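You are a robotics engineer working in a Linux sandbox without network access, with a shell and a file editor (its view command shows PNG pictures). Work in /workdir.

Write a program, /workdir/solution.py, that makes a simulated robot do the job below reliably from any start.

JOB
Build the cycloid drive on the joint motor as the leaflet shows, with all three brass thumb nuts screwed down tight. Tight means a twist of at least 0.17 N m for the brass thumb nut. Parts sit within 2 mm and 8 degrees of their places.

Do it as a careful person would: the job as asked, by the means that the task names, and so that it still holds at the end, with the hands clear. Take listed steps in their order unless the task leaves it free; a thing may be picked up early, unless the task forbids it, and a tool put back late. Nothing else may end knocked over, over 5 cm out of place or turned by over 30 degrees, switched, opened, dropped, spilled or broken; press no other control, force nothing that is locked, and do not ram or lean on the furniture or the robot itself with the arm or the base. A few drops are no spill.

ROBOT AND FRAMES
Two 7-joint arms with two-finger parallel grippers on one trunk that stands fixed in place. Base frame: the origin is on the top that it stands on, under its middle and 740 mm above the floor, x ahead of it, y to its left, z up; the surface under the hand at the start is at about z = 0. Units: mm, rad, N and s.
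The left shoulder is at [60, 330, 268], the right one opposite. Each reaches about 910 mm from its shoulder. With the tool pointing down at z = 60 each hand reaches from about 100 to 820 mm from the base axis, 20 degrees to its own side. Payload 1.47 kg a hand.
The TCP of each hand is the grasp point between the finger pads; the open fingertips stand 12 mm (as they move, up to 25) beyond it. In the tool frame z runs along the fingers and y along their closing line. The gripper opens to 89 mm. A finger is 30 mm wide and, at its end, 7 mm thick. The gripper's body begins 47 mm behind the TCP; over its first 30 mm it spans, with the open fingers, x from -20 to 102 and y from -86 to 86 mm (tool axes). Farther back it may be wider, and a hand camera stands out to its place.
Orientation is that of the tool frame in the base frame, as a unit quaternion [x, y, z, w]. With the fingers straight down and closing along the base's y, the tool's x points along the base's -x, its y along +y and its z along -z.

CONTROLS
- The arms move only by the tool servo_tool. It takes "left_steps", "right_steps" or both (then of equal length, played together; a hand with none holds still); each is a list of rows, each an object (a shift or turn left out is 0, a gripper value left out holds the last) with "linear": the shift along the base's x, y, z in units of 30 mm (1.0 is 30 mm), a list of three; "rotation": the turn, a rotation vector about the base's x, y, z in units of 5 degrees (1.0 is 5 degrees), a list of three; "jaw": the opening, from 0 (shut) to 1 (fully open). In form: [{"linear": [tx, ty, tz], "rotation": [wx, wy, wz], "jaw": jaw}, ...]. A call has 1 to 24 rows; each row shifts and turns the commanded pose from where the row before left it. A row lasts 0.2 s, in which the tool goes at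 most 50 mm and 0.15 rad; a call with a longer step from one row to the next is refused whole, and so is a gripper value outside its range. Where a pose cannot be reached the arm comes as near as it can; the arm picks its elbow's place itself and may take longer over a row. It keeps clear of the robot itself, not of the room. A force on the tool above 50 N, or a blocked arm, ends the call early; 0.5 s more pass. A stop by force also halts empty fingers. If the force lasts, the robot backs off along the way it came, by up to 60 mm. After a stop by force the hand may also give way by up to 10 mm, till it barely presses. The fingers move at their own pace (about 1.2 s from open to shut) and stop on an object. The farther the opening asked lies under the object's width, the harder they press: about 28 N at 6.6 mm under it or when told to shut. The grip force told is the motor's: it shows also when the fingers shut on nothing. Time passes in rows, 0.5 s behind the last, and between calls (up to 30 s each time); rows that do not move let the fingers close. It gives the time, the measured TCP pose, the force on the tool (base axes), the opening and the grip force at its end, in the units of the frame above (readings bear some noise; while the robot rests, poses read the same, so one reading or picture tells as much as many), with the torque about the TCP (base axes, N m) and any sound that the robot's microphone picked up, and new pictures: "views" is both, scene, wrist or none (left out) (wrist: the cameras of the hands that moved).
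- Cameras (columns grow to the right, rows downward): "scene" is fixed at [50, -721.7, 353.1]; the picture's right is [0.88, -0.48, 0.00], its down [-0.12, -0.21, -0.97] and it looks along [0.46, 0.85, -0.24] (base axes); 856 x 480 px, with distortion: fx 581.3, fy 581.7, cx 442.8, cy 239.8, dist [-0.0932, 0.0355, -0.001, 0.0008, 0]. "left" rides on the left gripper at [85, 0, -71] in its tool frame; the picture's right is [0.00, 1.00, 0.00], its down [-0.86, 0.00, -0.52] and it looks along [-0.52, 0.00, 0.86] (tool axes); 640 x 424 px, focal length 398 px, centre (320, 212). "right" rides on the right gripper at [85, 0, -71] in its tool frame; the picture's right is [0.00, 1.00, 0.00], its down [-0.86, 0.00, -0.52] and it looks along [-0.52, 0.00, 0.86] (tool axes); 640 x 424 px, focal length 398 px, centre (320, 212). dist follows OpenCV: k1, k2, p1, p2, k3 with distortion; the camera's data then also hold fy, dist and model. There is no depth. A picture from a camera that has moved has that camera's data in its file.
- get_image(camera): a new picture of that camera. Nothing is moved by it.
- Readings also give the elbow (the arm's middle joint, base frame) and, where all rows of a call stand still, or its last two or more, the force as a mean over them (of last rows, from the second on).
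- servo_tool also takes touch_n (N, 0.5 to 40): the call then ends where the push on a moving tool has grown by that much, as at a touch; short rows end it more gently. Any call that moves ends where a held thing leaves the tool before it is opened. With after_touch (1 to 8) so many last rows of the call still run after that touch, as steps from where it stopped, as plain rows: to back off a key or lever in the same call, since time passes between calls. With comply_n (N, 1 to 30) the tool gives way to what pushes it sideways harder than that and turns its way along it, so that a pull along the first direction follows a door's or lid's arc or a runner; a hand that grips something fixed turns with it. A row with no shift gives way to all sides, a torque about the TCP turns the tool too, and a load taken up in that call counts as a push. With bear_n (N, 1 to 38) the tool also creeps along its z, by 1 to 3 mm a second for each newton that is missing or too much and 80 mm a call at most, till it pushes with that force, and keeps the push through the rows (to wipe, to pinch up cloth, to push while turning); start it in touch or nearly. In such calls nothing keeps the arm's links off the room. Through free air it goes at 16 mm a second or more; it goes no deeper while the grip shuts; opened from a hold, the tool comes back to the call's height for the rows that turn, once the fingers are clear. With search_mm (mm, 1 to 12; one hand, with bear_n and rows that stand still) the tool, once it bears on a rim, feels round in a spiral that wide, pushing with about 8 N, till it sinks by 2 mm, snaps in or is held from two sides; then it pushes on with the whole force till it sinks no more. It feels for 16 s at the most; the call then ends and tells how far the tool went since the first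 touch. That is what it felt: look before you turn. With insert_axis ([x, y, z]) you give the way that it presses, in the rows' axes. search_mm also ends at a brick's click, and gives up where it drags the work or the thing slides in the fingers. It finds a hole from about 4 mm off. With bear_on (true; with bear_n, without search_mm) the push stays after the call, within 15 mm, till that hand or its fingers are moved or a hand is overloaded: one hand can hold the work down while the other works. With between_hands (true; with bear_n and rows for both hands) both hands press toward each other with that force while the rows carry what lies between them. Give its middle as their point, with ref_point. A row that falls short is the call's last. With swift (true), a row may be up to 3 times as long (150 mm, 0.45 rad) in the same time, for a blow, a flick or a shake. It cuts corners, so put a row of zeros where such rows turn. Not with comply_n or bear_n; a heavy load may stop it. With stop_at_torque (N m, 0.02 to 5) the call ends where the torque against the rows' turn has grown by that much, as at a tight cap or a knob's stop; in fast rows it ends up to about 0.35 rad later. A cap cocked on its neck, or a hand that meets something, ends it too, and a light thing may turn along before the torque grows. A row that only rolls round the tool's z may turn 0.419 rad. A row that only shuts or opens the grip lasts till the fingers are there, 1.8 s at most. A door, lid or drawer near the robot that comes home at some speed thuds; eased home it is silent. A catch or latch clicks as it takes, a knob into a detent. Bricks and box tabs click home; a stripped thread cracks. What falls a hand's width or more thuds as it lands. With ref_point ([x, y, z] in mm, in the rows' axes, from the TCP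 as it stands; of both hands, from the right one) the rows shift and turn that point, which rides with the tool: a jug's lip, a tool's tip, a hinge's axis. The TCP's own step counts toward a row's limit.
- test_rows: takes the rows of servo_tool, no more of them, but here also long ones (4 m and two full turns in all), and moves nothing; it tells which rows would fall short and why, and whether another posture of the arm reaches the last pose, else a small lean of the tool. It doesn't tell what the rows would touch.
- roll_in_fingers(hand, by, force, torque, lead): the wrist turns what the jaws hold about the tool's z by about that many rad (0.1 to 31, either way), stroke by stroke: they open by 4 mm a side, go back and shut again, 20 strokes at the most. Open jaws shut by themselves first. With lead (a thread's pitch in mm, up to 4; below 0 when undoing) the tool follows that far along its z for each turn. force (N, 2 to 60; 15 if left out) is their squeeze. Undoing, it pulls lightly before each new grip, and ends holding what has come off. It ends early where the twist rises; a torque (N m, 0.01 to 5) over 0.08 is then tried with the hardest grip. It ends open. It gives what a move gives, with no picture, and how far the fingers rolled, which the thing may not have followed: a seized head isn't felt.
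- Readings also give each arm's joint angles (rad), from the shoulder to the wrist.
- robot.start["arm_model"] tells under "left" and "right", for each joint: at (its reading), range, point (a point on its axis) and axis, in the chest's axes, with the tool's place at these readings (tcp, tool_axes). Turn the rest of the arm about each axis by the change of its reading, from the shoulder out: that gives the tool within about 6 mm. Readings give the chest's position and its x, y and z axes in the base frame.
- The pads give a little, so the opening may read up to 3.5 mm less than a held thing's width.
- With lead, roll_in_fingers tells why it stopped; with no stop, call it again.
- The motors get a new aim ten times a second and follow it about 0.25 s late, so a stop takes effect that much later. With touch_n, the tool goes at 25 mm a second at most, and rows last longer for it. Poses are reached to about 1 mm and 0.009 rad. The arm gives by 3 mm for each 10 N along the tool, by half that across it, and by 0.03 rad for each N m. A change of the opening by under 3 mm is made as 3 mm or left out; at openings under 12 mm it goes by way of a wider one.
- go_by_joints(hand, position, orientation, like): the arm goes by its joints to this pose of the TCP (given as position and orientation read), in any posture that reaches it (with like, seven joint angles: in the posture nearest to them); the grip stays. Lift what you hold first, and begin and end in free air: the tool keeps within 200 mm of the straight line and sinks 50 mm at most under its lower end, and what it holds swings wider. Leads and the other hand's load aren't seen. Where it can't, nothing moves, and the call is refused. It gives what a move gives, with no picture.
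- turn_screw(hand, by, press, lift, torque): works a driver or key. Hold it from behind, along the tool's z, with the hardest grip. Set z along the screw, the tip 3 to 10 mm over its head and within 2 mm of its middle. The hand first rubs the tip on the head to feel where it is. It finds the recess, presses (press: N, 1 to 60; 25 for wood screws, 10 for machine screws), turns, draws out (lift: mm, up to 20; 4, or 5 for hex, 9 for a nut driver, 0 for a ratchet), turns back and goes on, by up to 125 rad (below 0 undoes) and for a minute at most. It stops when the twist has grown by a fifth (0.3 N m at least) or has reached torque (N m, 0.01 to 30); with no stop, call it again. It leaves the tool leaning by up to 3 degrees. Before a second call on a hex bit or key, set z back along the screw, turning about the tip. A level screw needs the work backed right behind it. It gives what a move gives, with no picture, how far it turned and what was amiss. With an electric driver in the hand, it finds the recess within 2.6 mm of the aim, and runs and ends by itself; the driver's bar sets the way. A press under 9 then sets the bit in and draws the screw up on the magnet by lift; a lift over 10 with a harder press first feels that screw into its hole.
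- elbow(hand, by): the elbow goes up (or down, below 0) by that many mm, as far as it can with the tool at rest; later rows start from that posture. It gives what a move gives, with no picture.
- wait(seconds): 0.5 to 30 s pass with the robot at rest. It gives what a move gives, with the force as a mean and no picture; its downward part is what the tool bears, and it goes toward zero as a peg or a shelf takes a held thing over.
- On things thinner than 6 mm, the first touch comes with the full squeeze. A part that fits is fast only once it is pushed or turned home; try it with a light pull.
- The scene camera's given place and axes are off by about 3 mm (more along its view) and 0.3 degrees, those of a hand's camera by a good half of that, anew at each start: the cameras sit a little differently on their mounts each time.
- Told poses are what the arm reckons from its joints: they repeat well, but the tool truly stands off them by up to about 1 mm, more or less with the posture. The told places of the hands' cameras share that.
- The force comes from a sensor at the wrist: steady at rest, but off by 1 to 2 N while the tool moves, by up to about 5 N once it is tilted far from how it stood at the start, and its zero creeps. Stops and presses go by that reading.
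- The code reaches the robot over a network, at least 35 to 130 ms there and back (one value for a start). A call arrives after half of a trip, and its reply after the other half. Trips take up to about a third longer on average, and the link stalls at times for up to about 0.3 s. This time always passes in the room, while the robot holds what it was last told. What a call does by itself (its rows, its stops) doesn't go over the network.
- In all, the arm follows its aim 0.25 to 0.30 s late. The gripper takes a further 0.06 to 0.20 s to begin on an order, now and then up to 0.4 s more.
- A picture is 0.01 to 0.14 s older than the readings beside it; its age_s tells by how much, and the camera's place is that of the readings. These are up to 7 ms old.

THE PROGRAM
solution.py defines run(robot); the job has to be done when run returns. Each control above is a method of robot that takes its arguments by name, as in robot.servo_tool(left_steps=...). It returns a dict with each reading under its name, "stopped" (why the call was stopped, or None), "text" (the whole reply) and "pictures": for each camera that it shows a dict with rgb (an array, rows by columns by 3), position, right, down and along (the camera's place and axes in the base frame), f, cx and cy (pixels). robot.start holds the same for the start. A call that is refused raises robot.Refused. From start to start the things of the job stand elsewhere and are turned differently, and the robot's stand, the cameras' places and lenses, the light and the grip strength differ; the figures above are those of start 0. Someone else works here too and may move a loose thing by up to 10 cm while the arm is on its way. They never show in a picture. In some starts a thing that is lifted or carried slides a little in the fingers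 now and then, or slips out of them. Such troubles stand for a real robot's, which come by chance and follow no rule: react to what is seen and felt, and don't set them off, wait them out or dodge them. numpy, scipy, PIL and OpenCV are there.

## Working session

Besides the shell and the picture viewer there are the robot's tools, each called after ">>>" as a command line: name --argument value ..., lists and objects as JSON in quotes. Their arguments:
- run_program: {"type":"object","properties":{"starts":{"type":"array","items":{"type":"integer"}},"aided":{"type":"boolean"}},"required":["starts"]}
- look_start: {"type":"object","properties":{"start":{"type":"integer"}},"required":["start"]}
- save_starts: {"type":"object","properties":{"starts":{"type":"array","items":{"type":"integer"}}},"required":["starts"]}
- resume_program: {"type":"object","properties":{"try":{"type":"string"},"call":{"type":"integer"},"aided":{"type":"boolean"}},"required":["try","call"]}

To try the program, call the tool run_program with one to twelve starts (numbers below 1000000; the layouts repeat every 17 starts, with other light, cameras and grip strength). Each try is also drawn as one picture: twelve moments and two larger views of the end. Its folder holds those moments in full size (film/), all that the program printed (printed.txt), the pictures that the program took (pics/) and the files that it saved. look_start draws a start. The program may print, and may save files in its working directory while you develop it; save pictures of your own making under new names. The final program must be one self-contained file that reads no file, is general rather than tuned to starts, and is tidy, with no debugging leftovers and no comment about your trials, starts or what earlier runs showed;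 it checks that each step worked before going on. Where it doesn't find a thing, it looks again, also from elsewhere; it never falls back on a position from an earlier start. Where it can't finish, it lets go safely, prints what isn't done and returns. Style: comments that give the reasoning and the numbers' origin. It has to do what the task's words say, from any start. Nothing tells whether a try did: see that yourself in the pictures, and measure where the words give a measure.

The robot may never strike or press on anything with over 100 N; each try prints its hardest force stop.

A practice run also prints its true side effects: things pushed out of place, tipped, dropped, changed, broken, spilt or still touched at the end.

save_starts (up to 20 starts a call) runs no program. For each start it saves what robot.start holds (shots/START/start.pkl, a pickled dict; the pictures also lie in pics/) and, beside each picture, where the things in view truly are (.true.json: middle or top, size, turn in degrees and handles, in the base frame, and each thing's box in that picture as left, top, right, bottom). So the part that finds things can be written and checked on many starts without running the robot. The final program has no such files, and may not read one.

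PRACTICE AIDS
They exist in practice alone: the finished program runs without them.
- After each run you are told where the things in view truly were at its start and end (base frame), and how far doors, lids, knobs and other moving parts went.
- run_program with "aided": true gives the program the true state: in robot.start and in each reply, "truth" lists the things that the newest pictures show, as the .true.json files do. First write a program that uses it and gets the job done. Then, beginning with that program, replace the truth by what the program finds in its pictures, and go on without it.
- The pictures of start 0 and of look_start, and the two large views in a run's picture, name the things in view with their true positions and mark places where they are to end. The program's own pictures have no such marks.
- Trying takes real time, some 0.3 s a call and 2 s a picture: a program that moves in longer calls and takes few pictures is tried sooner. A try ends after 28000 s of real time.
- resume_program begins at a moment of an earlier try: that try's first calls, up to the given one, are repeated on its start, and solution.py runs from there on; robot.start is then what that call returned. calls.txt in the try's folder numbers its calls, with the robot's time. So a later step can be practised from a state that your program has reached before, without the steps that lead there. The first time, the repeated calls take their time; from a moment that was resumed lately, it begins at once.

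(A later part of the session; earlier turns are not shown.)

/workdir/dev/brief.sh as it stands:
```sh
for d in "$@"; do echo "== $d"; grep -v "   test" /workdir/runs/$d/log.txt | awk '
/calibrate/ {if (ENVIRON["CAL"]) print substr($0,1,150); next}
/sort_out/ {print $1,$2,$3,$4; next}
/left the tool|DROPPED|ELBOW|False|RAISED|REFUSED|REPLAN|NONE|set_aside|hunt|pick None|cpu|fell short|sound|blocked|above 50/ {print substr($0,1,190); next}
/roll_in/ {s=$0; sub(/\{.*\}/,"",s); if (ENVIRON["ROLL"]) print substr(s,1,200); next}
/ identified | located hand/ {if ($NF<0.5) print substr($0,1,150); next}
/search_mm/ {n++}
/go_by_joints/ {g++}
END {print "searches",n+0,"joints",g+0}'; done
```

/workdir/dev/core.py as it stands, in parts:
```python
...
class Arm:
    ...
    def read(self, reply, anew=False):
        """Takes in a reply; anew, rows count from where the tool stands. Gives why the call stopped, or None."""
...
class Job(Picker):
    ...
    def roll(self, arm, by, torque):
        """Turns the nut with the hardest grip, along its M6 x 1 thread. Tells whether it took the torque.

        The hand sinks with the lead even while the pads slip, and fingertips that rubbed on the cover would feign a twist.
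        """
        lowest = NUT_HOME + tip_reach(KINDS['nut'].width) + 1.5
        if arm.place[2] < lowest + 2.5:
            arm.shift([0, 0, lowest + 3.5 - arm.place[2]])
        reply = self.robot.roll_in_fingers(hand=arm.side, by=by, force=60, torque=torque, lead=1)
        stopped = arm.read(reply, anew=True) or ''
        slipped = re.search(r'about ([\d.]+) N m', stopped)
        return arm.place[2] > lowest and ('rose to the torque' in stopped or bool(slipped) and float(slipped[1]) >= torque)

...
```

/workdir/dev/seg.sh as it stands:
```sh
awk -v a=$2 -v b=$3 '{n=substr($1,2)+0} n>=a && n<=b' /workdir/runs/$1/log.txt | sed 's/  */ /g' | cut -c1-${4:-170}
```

```bash
cd /workdir/dev; sh brief.sh $(cd ../runs; ls -d 046_*) | grep -v "sort_out 16/16" | cut -c1-170
```

```text
== 046_start100
[279 306] set_aside roller [200.61  53.73   7.  ] tilt 0.00 yaw -0.32 hand [214.23  26.98 107.62  -1.1   -0.3 ]
[700 1387] cpu 76 grip 27.5 27.8 elbow y (435.8, 340, [306.1, 51.6, 360.5])
searches 0 joints 14
== 046_start101
[347 401] set_aside roller [363.82 268.41   7.  ] tilt 0.00 yaw 0.06 hand [392.99 262.5  106.84  -0.2   -0.3 ]
[365 425] pick None
[371 434] identified roller [371.   272.38   7.01] tilt 0.00 yaw 0.05 share 0.00
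[372 435] examine RAISED Missed()
[400 469] sort_out 9/9
[694 1474] cpu 84 grip 28.8 28.5 elbow y (361.0, 1, [374.2, 114.2, 305.9])
searches 0 joints 11
== 046_start102
[221 283] identified roller [553.51 264.25   7.01] tilt 0.00 yaw -0.00 share 0.47
[222 285] examine RAISED Missed()
[252 320] sort_out 12/12
[273 368]    servo_tool left {} [356.1, 205.6, 45.4] [-0.5, -0.2, 0.1] 0.0 stopped in row 4 (left hand): the held thing left the tool; the commanded pose is now the  []
[273 368] play RAISED Missed()
[301 402] sort_out 12/12
[633 801]    servo_tool right {} [274.3, 125.4, 107.0] [0.4, -0.2, 0.2] 0.0 stopped in row 4 (right hand): the held thing left the tool; the commanded pose is now the []
[633 801] play RAISED Missed()
[669 838] sort_out 3/3
[777 1546] cpu 96 grip 28.6 28.7 elbow y (506.0, 1, [338.8, 316.1, 361.6])
searches 1 joints 18
== 046_start103
[318 359] set_aside roller [332.05 181.38   7.  ] tilt 0.00 yaw 0.28 hand [358.71 166.81 106.96  -0.5   -0.3 ]
[617 662]    servo_tool right {'touch_n': 10} [142.2, -170.8, 65.2] [0.0, -0.6, 1.4] 0.0 stopped in row 8 (right hand): the held thing left the tool; the commanded pose i
[617 662] play RAISED Missed()
[645 697] sort_out 5/5
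[827 1490] cpu 95 grip 28.7 28.7 elbow y (476.0, 1, [331.9, 207.3, 349.6])
searches 2 joints 14
== 046_start104
[228 290] set_aside roller [370. 330.   7.] tilt 0.00 yaw 0.00 hand [399.99 330.   107.77   0.    -0.3 ]
[389 495] set_aside small bearing [200.61 -53.73   7.  ] tilt 0.00 yaw 0.06 hand [214.14 -27.15 107.4    1.1   -0.3 ]
[668 1342] cpu 79 grip 28.8 28.3 elbow y (420.1, 190, [487.2, 313.2, 28.1])
searches 1 joints 14
== 046_start105
[335 456] set_aside roller [368.45 299.05   7.  ] tilt 0.00 yaw -0.36 hand [411.57 294.73 103.38  -0.1   -0.45]
[386 526]    servo_tool left {} [407.0, 2.7, 120.7] [0.1, 0.1, 0.7] 0.0 stopped in row 7 (left hand): the held thing left the tool; the commanded pose is now the  []
[386 526] play RAISED Missed()
[414 563] sort_out 8/8
[560 743]    servo_tool right {} [446.8, -63.2, 88.0] [0.2, 0.7, 0.6] 23.6 stopped in row 7 (right hand): the held thing left the tool; the commanded pose is now the []
[560 743] play RAISED Missed()
[594 782] sort_out 4/4
[780 1367] set_aside nut [332.05 181.38   7.5 ] tilt 0.00 yaw 0.28 hand [358.41 166.98 107.59  -0.5   -0.3 ]
[815 1614] cpu 103 grip 23.5 23.4 elbow y (536.2, 1, [375.0, 270.3, 354.4])
searches 0 joints 19
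== 046_start106
[239 253] set_aside roller [332.05 181.38   7.  ] tilt 0.00 yaw 0.02 hand [357.6  167.42 106.98  -0.5   -0.3 ]
[307 354] identified roller [530.05 175.35   7.01] tilt 0.00 yaw 0.00 share 0.48
[308 356] examine RAISED Missed()
[336 389] sort_out 12/12
[455 494] set_aside roller [363.82 268.41   7.  ] tilt 0.00 yaw 0.06 hand [393.  262.5 107.   -0.2  -0.3]
[532 612] set_aside roller [517.7  284.08   7.  ] tilt 0.00 yaw -0.20 hand [508.09 312.21 107.77   1.9   -0.3 ]
[763 1121]    servo_tool left {'touch_n': 10} [421.2, 259.4, 44.7] [0.0, 0.2, 0.3] 0.0 stopped in row 5 (left hand): the held thing left the tool; the commanded pose is n
[763 1121] play RAISED Missed()
[792 1155] sort_out 2/2
[861 1605] cpu 119 grip 23.7 23.4 elbow y (430.0, 1, [356.6, 161.3, 348.3])
searches 1 joints 17
== 046_start107
[361 394] set_aside roller [332.05 181.38   7.  ] tilt 0.00 yaw 0.03 hand [357.54 167.45 108.25  -0.5   -0.3 ]
[449 505]    servo_tool right {} [362.4, -93.0, 95.8] [0.5, -0.5, 0.2] 0.0 stopped in row 4 (right hand): the held thing left the tool; the commanded pose is now the []
[449 505] play RAISED Missed()
[479 539] sort_out 8/8
[527 596] examine REPLAN
[528 597] pick None
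[746 1050] set_aside nut [315.85 154.96   7.5 ] tilt 0.00 yaw 0.18 hand [341.02 137.75 106.39  -0.6   -0.3 ]
[800 1331] set_aside nut [356.15 238.39   7.5 ] tilt 0.00 yaw -0.30 hand [384.86 229.51 106.37  -0.3   -0.3 ]
[835 1578] cpu 115 grip 28.8 28.8 elbow y (462.1, 1, [370.2, 277.2, 358.2])
searches 1 joints 17
== 046_start108
[356 411] set_aside roller [332.05 181.38   7.  ] tilt 0.00 yaw 0.05 hand [348.1  156.39 106.34  -1.    -0.3 ]
[435 518]    servo_tool left {} [263.2, 37.3, 97.6] [0.2, 0.3, -0.2] 0.0 stopped in row 6 (left hand): the held thing left the tool; the commanded pose is now the  []
[435 518] play RAISED Missed()
[466 556] sort_out 8/8
[509 628] identified disc [ 236.77 -178.81   13.92] tilt 0.00 yaw 0.56 share 0.47
[510 630] examine RAISED Missed()
[538 663] sort_out 7/7
[780 1540] cpu 92 grip 28.6 28.5 elbow y (491.1, 1, [397.0, 238.8, 330.0])
searches 4 joints 16
== 046_start97
[254 290]    servo_tool left {'touch_n': 10} [172.7, 164.6, 73.7] [0.2, -0.4, 0.9] 0.0 stopped in row 10 (left hand): the held thing left the tool; the commanded pose is 
[254 290] play RAISED Missed()
[285 331] sort_out 13/13
[365 456] set_aside roller [332.05 181.38   7.  ] tilt 0.00 yaw -0.26 hand [361.72 181.38 107.08   0.    -0.3 ]
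[491 637] set_aside small bearing [320.05 110.97   7.  ] tilt 0.00 yaw -0.17 hand [353.6   82.7  103.36  -0.7   -0.45]
[707 1324]    servo_tool left {'touch_n': 10} [350.6, 247.4, 44.9] [0.7, 0.0, 1.1] 0.0 stopped in row 5 (left hand): the held thing left the tool; the commanded pose is n
[707 1324] play RAISED Missed()
[736 1360] sort_out 1/1
[774 1652] cpu 109 grip 20.8 20.8 elbow y (469.0, 1, [349.0, 303.6, 336.5])
searches 1 joints 15
== 046_start98
[191 229] located hand roller [  3.33   0.32 -21.94] tilt 0.00 yaw 0.52 d [ 3.22  0.32 -0.  ] share 0.42
[406 388] set_aside roller [204.94 -42.82   7.  ] tilt 0.00 yaw 0.11 hand [216.01 -71.29 106.54  -1.2   -0.3 ]
[415 404] identified roller [204.34 -43.08   6.99] tilt 0.00 yaw 0.00 share 0.39
[416 405] examine RAISED Missed()
[444 439] sort_out 10/10
[452 458] examine REPLAN
[453 460] pick None
[568 548] set_aside roller [332.05 181.38   7.  ] tilt 0.00 yaw 0.03 hand [357.77 167.33 107.7   -0.5   -0.3 ]
[654 650] located hand disc [ -0.32   0.09 -22.98] tilt 0.00 yaw -0.15 d [-1.   -0.01 -1.65] share 0.36
[824 1027]    servo_tool left {} [326.0, 102.4, 47.0] [-0.1, 0.4, -0.5] 0.0 stopped in row 10 (left hand): the held thing left the tool; the commanded pose is now the []
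[824 1027] play RAISED Missed()
[855 1062] sort_out 2/2
[902 1305] carry False
[911 1333] set_aside nut [370.  330.    7.5] tilt 0.00 yaw 2.61 hand [369.43 329.67 108.58   0.     0.  ]
[945 1605] cpu 119 grip 28.5 28.9 elbow y (295.9, 36, [309.9, -76.5, 194.5])
searches 2 joints 17
== 046_start99
[91 145] set_aside roller [255.05  53.22   7.  ] tilt 0.00 yaw -0.28 hand [225.13  71.22 106.62   2.6   -0.3 ]
[325 380] set_aside roller [297.1  130.29   7.  ] tilt 0.00 yaw 0.08 hand [320.49 110.59 107.02  -0.7   -0.3 ]
[437 470] set_aside roller [345.53 209.28   7.  ] tilt 0.00 yaw -0.14 hand [373.47 197.47 107.51  -0.4   -0.3 ]
[479 533] set_aside roller [297.1  130.29   7.  ] tilt 0.00 yaw 0.09 hand [337.86  95.96  97.27  -0.7   -0.6 ]
[616 730] set_aside large bearing [ 370. -330.    5.] tilt 0.00 yaw -0.00 hand [ 409.22 -330.    102.96    0.     -0.45]
[777 1490] cpu 119 grip 28.6 28.6 elbow y (367.0, 1, [405.9, 222.7, 309.0])
searches 1 joints 12
```

View /workdir/runs/046_start98/film.png

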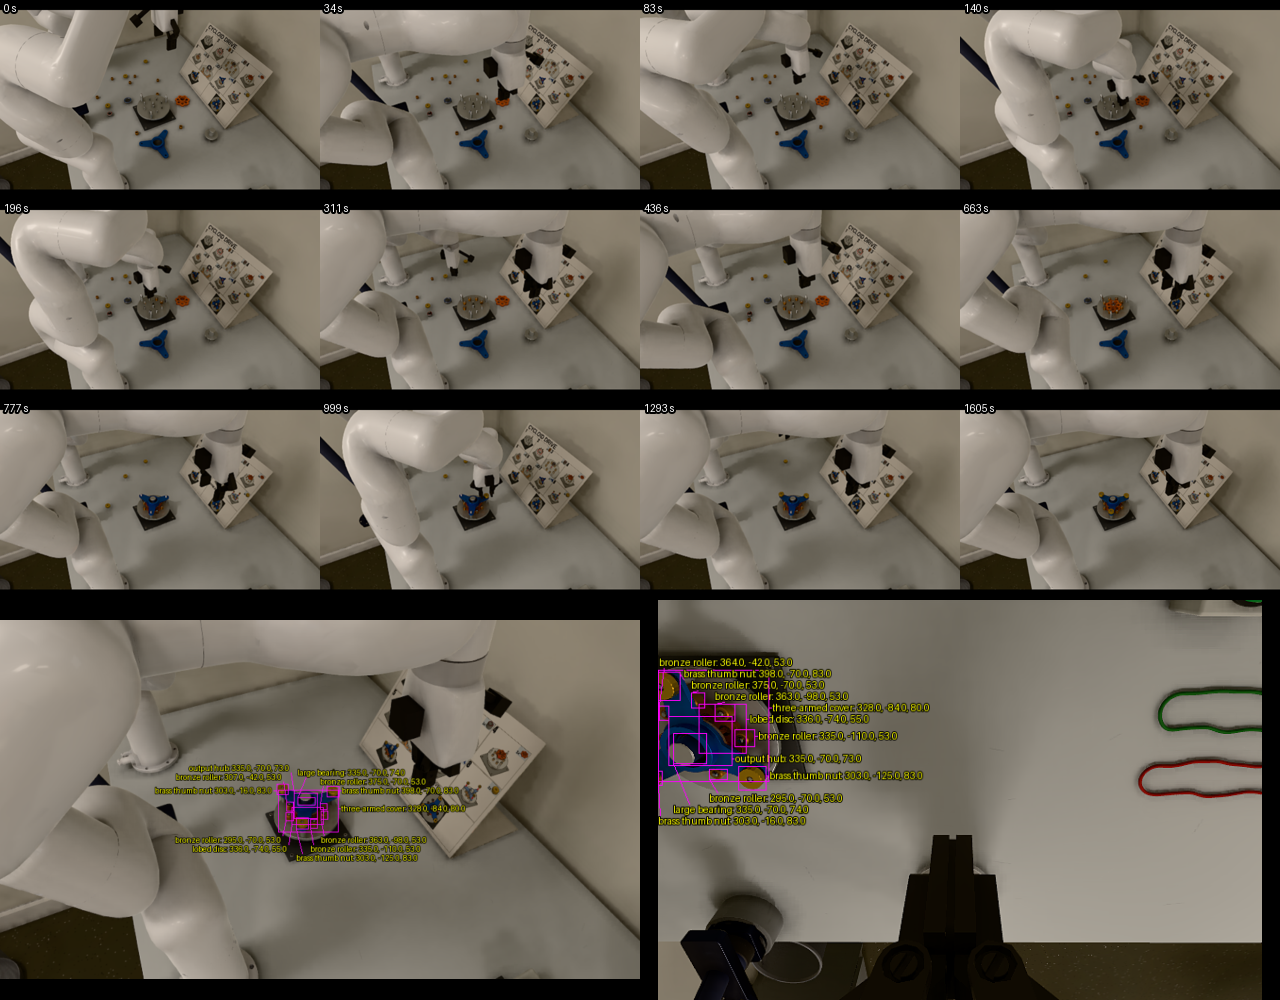

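```bash
cd /workdir/dev; for s in 97 105 100; do echo == $s; grep "roll_in" ../runs/046_start$s/log.txt | sed 's/  */ /g; s/roll_in_fingers //; s/.force.: 60, //; s/, .lead.: 1//' | cut -c1-260 | tail -8; done; sh seg.sh 046_start98 404 460 | grep -v "   test\|likeliest\|go_by"; sh seg.sh 046_start98 895 912 | cut -c1-150 | tail -22
```

```text
== 97
[688 1216] left {'by': 25, 'torque': 0.18000000000000002} [254.1, 34.9, 107.0] [0.8, 0.3, 1.2] 36.7 ['fingers rolled: 15.708']
[689 1253] left {'by': 25, 'torque': 0.18000000000000002} [253.4, 35.0, 106.2] [0.5, 0.4, 1.1] 35.6 the twist at the wrist rose to the torque asked for ['fingers rolled: 3.63']
[690 1300] left {'by': 6, 'torque': 0.25} [253.6, 34.9, 105.9] [1.0, 0.1, 1.4] 36.1 ['fingers rolled: 6.004']
[764 1462] left {'by': 25, 'torque': 0.18000000000000002} [252.9, -74.7, 109.7] [1.0, 0.1, 1.1] 35.6 ['fingers rolled: 18.326']
[765 1527] left {'by': 25, 'torque': 0.18000000000000002} [253.9, -75.0, 106.7] [1.1, 0.2, 1.2] 35.6 ['fingers rolled: 15.708']
[766 1590] left {'by': 25, 'torque': 0.18000000000000002} [253.6, -75.0, 104.8] [1.2, 0.0, 1.5] 35.6 ['fingers rolled: 8.308']
[768 1604] left {'by': 25, 'torque': 0.18000000000000002} [253.5, -74.8, 106.6] [0.9, 0.3, 1.2] 35.6 the twist at the wrist rose to the torque asked for ['fingers rolled: 0.017']
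[769 1644] left {'by': 6, 'torque': 0.25} [252.8, -74.6, 105.9] [0.8, 0.0, 1.6] 36.1 ['fingers rolled: 6.004']
== 105
[692 1170] left {'by': 25, 'torque': 0.18000000000000002} [303.3, 83.9, 108.9] [0.4, 0.2, 0.9] 36.9 ['fingers rolled: 18.326']
[693 1235] left {'by': 25, 'torque': 0.18000000000000002} [303.4, 84.1, 106.1] [0.4, 0.5, 0.9] 35.5 ['fingers rolled: 15.708']
[694 1272] left {'by': 25, 'torque': 0.18000000000000002} [303.3, 84.0, 105.0] [0.5, 0.6, 1.0] 35.5 the twist at the wrist rose to the torque asked for ['fingers rolled: 3.805']
[696 1308] left {'by': 6, 'torque': 0.25} [304.3, 84.3, 106.0] [0.6, 0.7, 1.0] 35.9 ['fingers rolled: 6.004']
[807 1471] left {'by': 25, 'torque': 0.18000000000000002} [303.3, -25.0, 109.9] [0.7, 0.5, 0.9] 35.9 ['fingers rolled: 18.326']
[808 1537] left {'by': 25, 'torque': 0.18000000000000002} [303.2, -24.9, 108.6] [0.4, 0.6, 0.7] 36.9 ['fingers rolled: 15.708']
[809 1574] left {'by': 25, 'torque': 0.18000000000000002} [302.6, -25.1, 106.7] [0.5, 0.7, 0.9] 36.5 the twist at the wrist rose to the torque asked for ['fingers rolled: 4.084']
[810 1606] left {'by': 6, 'torque': 0.25} [303.3, -25.3, 105.9] [0.5, 1.0, 0.9] 35.9 ['fingers rolled: 6.004']
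== 100
[653 1027] left {'by': 25, 'torque': 0.18000000000000002} [303.6, 134.5, 107.9] [0.9, -0.8, -0.6] 35.9 ['fingers rolled: 18.326']
[654 1096] left {'by': 25, 'torque': 0.18000000000000002} [303.4, 134.5, 105.4] [0.8, -0.6, -0.8] 35.9 ['fingers rolled: 15.882']
[656 1134] left {'by': 25, 'torque': 0.18000000000000002} [303.5, 134.5, 106.9] [1.3, -1.0, -0.3] 36.3 the twist at the wrist rose to the torque asked for ['fingers rolled: 3.892']
[657 1148] left {'by': 6, 'torque': 0.25} [303.5, 134.4, 106.7] [0.7, -0.4, -0.6] 35.5 the twist at the wrist rose to the torque asked for ['fingers rolled: 0.017']
[691 1260] left {'by': 25, 'torque': 0.18000000000000002} [303.3, 25.1, 108.0] [0.9, -0.7, -0.7] 35.5 ['fingers rolled: 18.326']
[692 1327] left {'by': 25, 'torque': 0.18000000000000002} [304.3, 24.8, 105.0] [0.9, -0.7, -0.3] 35.5 ['fingers rolled: 15.708']
[694 1366] left {'by': 25, 'torque': 0.18000000000000002} [303.9, 25.0, 107.8] [0.7, -0.5, -0.4] 35.5 the twist at the wrist rose to the torque asked for ['fingers rolled: 4.032']
[695 1379] left {'by': 6, 'torque': 0.25} [304.1, 25.0, 107.7] [0.4, -1.0, -0.5] 35.5 the twist at the wrist rose to the torque asked for ['fingers rolled: 0.017']
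[404 386] servo_tool left {'touch_n': 3} [206.8, -49.7, 30.0] [0.3, 0.5, 0.1] 13.9 stopped in row 10 (left hand): the force on the tool changed by as much as was asked; t
[406 388] set_aside roller [204.94 -42.82 7. ] tilt 0.00 yaw 0.11 hand [216.01 -71.29 106.54 -1.2 -0.3 ]
[410 400] approach roller [204.94 -42.82 7. ] tilt 0.00 yaw 0.11 left [204.94 -42.82 28.1 -1.31 0. ] cost -12.5 elbow [-135. 213. 459.9] swing -224
[412 401] identified roller [204.36 -43.1 7. ] tilt 0.00 yaw 0.11 share 0.76
[415 404] identified roller [204.34 -43.08 6.99] tilt 0.00 yaw 0.00 share 0.39
[416 405] examine RAISED Missed()
[444 439] located cover [ 283.56 -225.78 12.5 ] tilt 0.00 yaw 0.62 d [-0.44 0.22 0. ] share 0.82
[444 439] sort_out 10/10 co(284,-226) di(488,-62) nu(448,304) nu(300,228) nu(158,58) ro(142,-26) ro(230,238) la(254,50) hu(494,-290) sm(152,4)
[447 454] approach roller [142. -26. 7.] tilt 0.00 yaw 0.00 right [142. -26. 28.1 1.31 0. ] cost -4.3 elbow [ -51.8 -389. 537. ] swing 93
[449 455] identified roller [139.18 -27.13 7. ] tilt 0.00 yaw -0.00 share 0.89
[452 458] identified roller [139.03 -26.87 6.94] tilt 0.00 yaw -0.00 share 0.86
[452 458] examine REPLAN
[453 460] pick None
[457 470] approach roller [139.03 -26.87 6.94] tilt 0.00 yaw -0.00 right [139.03 -26.87 28.04 0.79 0. ] cost -7.4 elbow [ -82.9 -375.1 524.9] swing 127
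[459 471] identified roller [139.1 -27.13 6.72] tilt 0.00 yaw -0.00 share 0.89
[902 1305] travel no left [447.89 260.28 46.72 -1.2 0.5 ]
[902 1305] travel no left [419.23 298.77 46.72 -0.6 0.5 ]
[902 1305] travel no left [487.4 253.33 46.72 -2.2 0.5 ]
[902 1305] travel no left [478.93 292.78 46.72 -0.6 0.5 ]
[902 1305] travel no left [394.26 273. 46.72 -1.7 0.5 ]
[902 1305] travel no left [420.29 228.77 46.72 -2.3 0.5 ]
[902 1305] travel no left [448.95 219.91 46.72 -2.3 0.5 ]
[902 1305] travel no left [373.52 308.36 46.72 -2.1 0.5 ]
[902 1305] travel no left [391.63 237.64 46.72 -2.3 0.5 ]
[902 1305] travel no left [369.79 277.17 46.72 -2.2 0.5 ]
[902 1305] travel no left [420.55 334.79 46.72 -0.5 0.5 ]
[902 1305] travel no left [389.08 272.2 46.72 -1.2 0.5 ]
[902 1305] travel no left [480.55 334.79 46.72 -0.5 0.5 ]
[902 1305] travel no left [516.8 247.37 46.72 -2.2 0.5 ]
[902 1305] travel no left [441.58 252.32 46.72 -0.2 0.5 ]
[902 1305] travel no left [512.61 293.37 46.72 -1.1 0.5 ]
[902 1305] travel no left [368.43 309.65 46.72 -1.6 0.5 ]
[904 1320] go_by_joints left {} [399.4, 340.2, 359.6] [0.6, 0.2, -0.7] 24.0 []
[904 1320] travel no left [399.43 329.67 44.58 0. 0. ]
[904 1320] stretch 16 33 [ 10. 188.9 525. ]
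[909 1330] servo_tool left {'touch_n': 3} [370.2, 329.6, 28.6] [0.7, 0.3, 0.2] 23.6 stopped in row 10 (left hand): the force on the tool changed by as
[911 1333] set_aside nut [370. 330. 7.5] tilt 0.00 yaw 2.61 hand [369.43 329.67 108.58 0. 0. ]
```

```bash
cd /workdir/dev; sh seg.sh 046_start101 347 373 | grep -v "   test\|likeliest\|go_by"; sh seg.sh 046_start107 449 560 | grep -v "   test\|likeliest\|go_by\|stretch"|head -40; sh seg.sh 046_start108 500 545 | grep -v "   test\|likeliest\|go_by\|stretch"
```

```text
[347 401] set_aside roller [363.82 268.41 7. ] tilt 0.00 yaw 0.06 hand [392.99 262.5 106.84 -0.2 -0.3 ]
[351 410] approach roller [363.82 268.41 7. ] tilt 0.00 yaw 0.06 left [363.82 268.41 28.1 -0.26 0. ] cost -12.8 elbow [-43. 155.1 486. ] swing -192
[353 411] identified roller [363.87 268.17 7.01] tilt 0.00 yaw 0.06 share 0.85
[356 414] identified roller [364. 268.38 7.01] tilt 0.00 yaw 0.05 share 0.82
[361 418] home_in [1. 0.32 0.19]
[365 425] pick None
[369 432] approach roller [364. 268.38 7.01] tilt 0.00 yaw 0.05 left [364. 268.38 28.11 0.26 0. ] cost -12.4 elbow [-36.1 121. 456.9] swing -224
[371 434] identified roller [371. 272.38 7.01] tilt 0.00 yaw 0.05 share 0.00
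[372 435] examine RAISED Missed()
[449 505] servo_tool right {} [362.4, -93.0, 95.8] [0.5, -0.5, 0.2] 0.0 stopped in row 4 (right hand): the held thing left the tool; the commanded pose is now the []
[449 505] play RAISED Missed()
[479 539] located cover [ 443.61 -264.6 12.5 ] tilt 0.00 yaw 2.00 d [-0.39 -0.6 -0. ] share 0.84
[479 539] sort_out 8/8 co(444,-265) di(204,-176) nu(152,234) nu(234,116) nu(212,326) la(510,-24) hu(144,-12) sm(372,-118)
[482 553] approach small bearing [ 372. -118. 7.] tilt 0.00 yaw 0.00 right [ 372. -118. 28.1 -1.57 0. ] cost -6.7 elbow [ 14.9 -306. 561. ] swing 45
[484 554] identified small bearing [ 371.11 -118.2 7.01] tilt 0.00 yaw -0.00 share 0.71
[487 557] identified small bearing [ 370.75 -118.31 6.99] tilt 0.00 yaw -0.00 share 0.84
[492 565] pick small bearing [ 0.01 -0. -21.31] tilt 0.00 yaw 1.57 w 21.9 at [ 370.3 -118.4 43.7]
[494 566] located hand small bearing [ -0.37 -0.06 -21.23] tilt 0.00 yaw 1.57 d [-0.38 -0.06 0.08] share 0.85
[510 577] located hand small bearing [ -0.17 -0.03 -21.09] tilt 0.00 yaw 1.57 d [0.2 0.03 0.14] share 0.87
[512 582] servo_tool right {'touch_n': 4} [335.1, -22.7, 74.0] [0.8, 0.1, 0.8] 21.9 stopped in row 9 (right hand): the force on the tool changed by as much as was asked; 
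[512 582] insert small bearing True yaw 1.31 off [ 0.14 0.21 -0.09] w 21.9
[516 585] located small bearing [335.12 -22.01 53.73] tilt 0.00 yaw -0.00 d [0.19 1.04 0.73] share 0.78
[521 590] approach disc [ 204. -176. 14.] tilt 0.00 yaw 0.00 right [ 204. -176. 35.3 0.79 0. ] cost -11.1 elbow [-166. -388. 453.9] swing 125
[523 591] identified disc [ 202.59 -176.76 13.94] tilt 0.00 yaw 0.45 share 0.89
[526 594] identified disc [ 202.75 -176.64 14.01] tilt 0.00 yaw 0.45 share 0.88
[527 596] examine REPLAN
[528 597] pick None
[536 613] approach disc [ 202.75 -176.64 14.01] tilt 0.00 yaw 0.45 left [ 202.75 -176.64 35.31 -1.31 0. ] cost -5.1 elbow [-52.2 162.1 487. ] swing -153
[538 614] identified disc [ 202.5 -176.74 13.75] tilt 0.00 yaw 0.45 share 0.89
[541 618] identified disc [ 202.23 -176.82 13.57] tilt 0.00 yaw 0.45 share 0.89
[548 628] pick disc [ -1. -0. -21.03] tilt 0.00 yaw 1.76 w 28.8 at [ 202.9 -177.3 50.9]
[550 629] located hand disc [ -0.98 -0.04 -20.98] tilt 0.00 yaw 1.76 d [ 0.02 -0.04 0.06] share 0.88
[554 636] located hand disc [ -0.89 0.01 -20.83] tilt 0.00 yaw 1.76 d [0.09 0.05 0.14] share 0.81
[556 640] servo_tool left {'touch_n': 4} [335.4, -22.2, 80.6] [1.1, -0.6, 0.7] 28.8 stopped in row 9 (left hand): the force on the tool changed by as much as was asked; t
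[556 640] insert disc True yaw 0.71 off [ 0.39 0.36 -0.23] w 28.8
[560 643] located disc [334.25 -23.01 59.39] tilt 0.00 yaw 0.68 d [-0.11 0.13 -0.61] share 0.69
[504 624] approach disc [ 238. -178. 14.] tilt 0.00 yaw 0.00 right [ 238. -178. 35.3 0.79 0. ] cost -9.5 elbow [-119.1 -405. 494. ] swing 60
[506 625] identified disc [ 236.77 -178.77 13.94] tilt 0.00 yaw 0.56 share 0.89
[509 628] identified disc [ 236.77 -178.81 13.92] tilt 0.00 yaw 0.56 share 0.47
[510 630] examine RAISED Missed()
[538 663] located cover [ 420.85 -197.98 12.5 ] tilt 0.00 yaw 1.83 d [-1.15 0.02 -0. ] share 0.79
[538 663] sort_out 7/7 co(421,-198) di(238,-236) nu(464,30) nu(470,226) nu(572,300) la(160,-20) hu(442,-304)
[544 682] approach disc [ 238. -236. 14.] tilt 0.00 yaw 0.00 left [ 238. -236. 35.3 -1.31 0. ] cost -2.5 elbow [ 2. 117.9 467.8] swing -119
```

```bash
cd /workdir/dev; cat t_same.py | head -50; awk '{ if (length($0)>120) c++ ; if (length($0)>m) m=length($0)} END {print c, m}' core.py; python3 - <<'E'
import ast,re
src=open('core.py').read(); t=ast.parse(src)
names=set()
for n in ast.walk(t):
    if isinstance(n,(ast.FunctionDef,ast.ClassDef)): names.add(n.name)
    if isinstance(n,ast.Assign):
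        for x in ast.walk(n.targets[0]):
            if isinstance(x,ast.Name): names.add(x.id)
            if isinstance(x,ast.Attribute): names.add(x.attr)
    if isinstance(n,(ast.Import,ast.ImportFrom)):
        for a in n.names: names.add(a.asname or a.name)
print([n for n in names if len(re.findall(r'\b'+n+r'\b',src))<2])
E
awk 'length($0)>120 {print FILENAME":"FNR": "length($0)}' p?_*.py | tr '\n' ' '
```

```text
import sys,pickle,numpy as np,importlib.util
def load(p):
    s=importlib.util.spec_from_file_location('m',p); m=importlib.util.module_from_spec(s); s.loader.exec_module(m); return m
S=pickle.load(open('/workdir/shots/0/start.pkl','rb'))
class R: start=S
out=[]
for m in (load('old/core_041b.py'),load('core.py')):
    j=m.Job(R); j.motor=np.array([335,30,0,0.]); j.fixed=m.fixed_solids(j.motor,0,np.array([590,0,0,0.])); o=[]
    for name,spot,yaw,lean,astray,ch in [('roller',(200,250,0),0,0,0,'LEANING'),('nut',(400,250,0),1,np.pi/2,0,'LEANING'),('hub',(400,-200,0),2,2.05,0,'LEANING'),('disc',(90,-198,0),0,0,0,'LEANING'),('cover',(450,-200,0),1,0,0,'SQUARELY'),('roller',(350,45,46),1,np.pi/2,1,'AMONG_PINS'),('nut',(400,250,0),0,np.pi,0,'LEANING'),('large bearing',(400,250,0),0,np.pi,0,'SQUARELY')]:
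        p=m.Part.resting(name,np.array(spot,float),yaw,lean,bool(astray)); j.loose=[p]; g=j.grasps(p,*getattr(m,ch)); o.append((name,len(g),round(sum(x.cost for x in g),2)))
    out.append(o)
for a,b in zip(*out): print(a,b)
45 137
['ground', 'warmth', 'index', 'run']
p1_base.py:108: 122 p3_shapes.py:42: 122 p3_shapes.py:54: 127 p3_shapes.py:59: 129 p3_shapes.py:81: 122 p3_shapes.py:99: 136 p3_shapes.py:150: 129 p3_shapes.py:159: 127 p3_shapes.py:196: 121 p3_shapes.py:203: 123 p3_shapes.py:227: 130 p3_shapes.py:236: 132 p3_shapes.py:256: 123 p3_shapes.py:263: 126 p3_shapes.py:309: 129 p3_shapes.py:326: 121 p3_shapes.py:327: 125 p3_shapes.py:339: 131 p3_shapes.py:342: 128 p4_survey.py:15: 132 p4_survey.py:133: 124 p5_arm.py:6: 122 p5_arm.py:55: 123 p5_arm.py:59: 124 p5_arm.py:75: 126 p6_job.py:47: 122 p6_job.py:91: 125 p6_job.py:114: 125 p6_job.py:147: 122 p6_job.py:189: 130 p6_job.py:193: 121 p6_job.py:201: 124 p6_job.py:216: 121 p6_job.py:336: 124 p6_job.py:362: 122 p6_job.py:363: 137 p6_job.py:416: 128 p6_job.py:420: 124 p6_job.py:439: 122 p6_job.py:476: 121 p6_job.py:517: 123 p6_job.py:525: 123 p6_job.py:544: 121 p6_job.py:569: 130 p6_job.py:618: 124 
```

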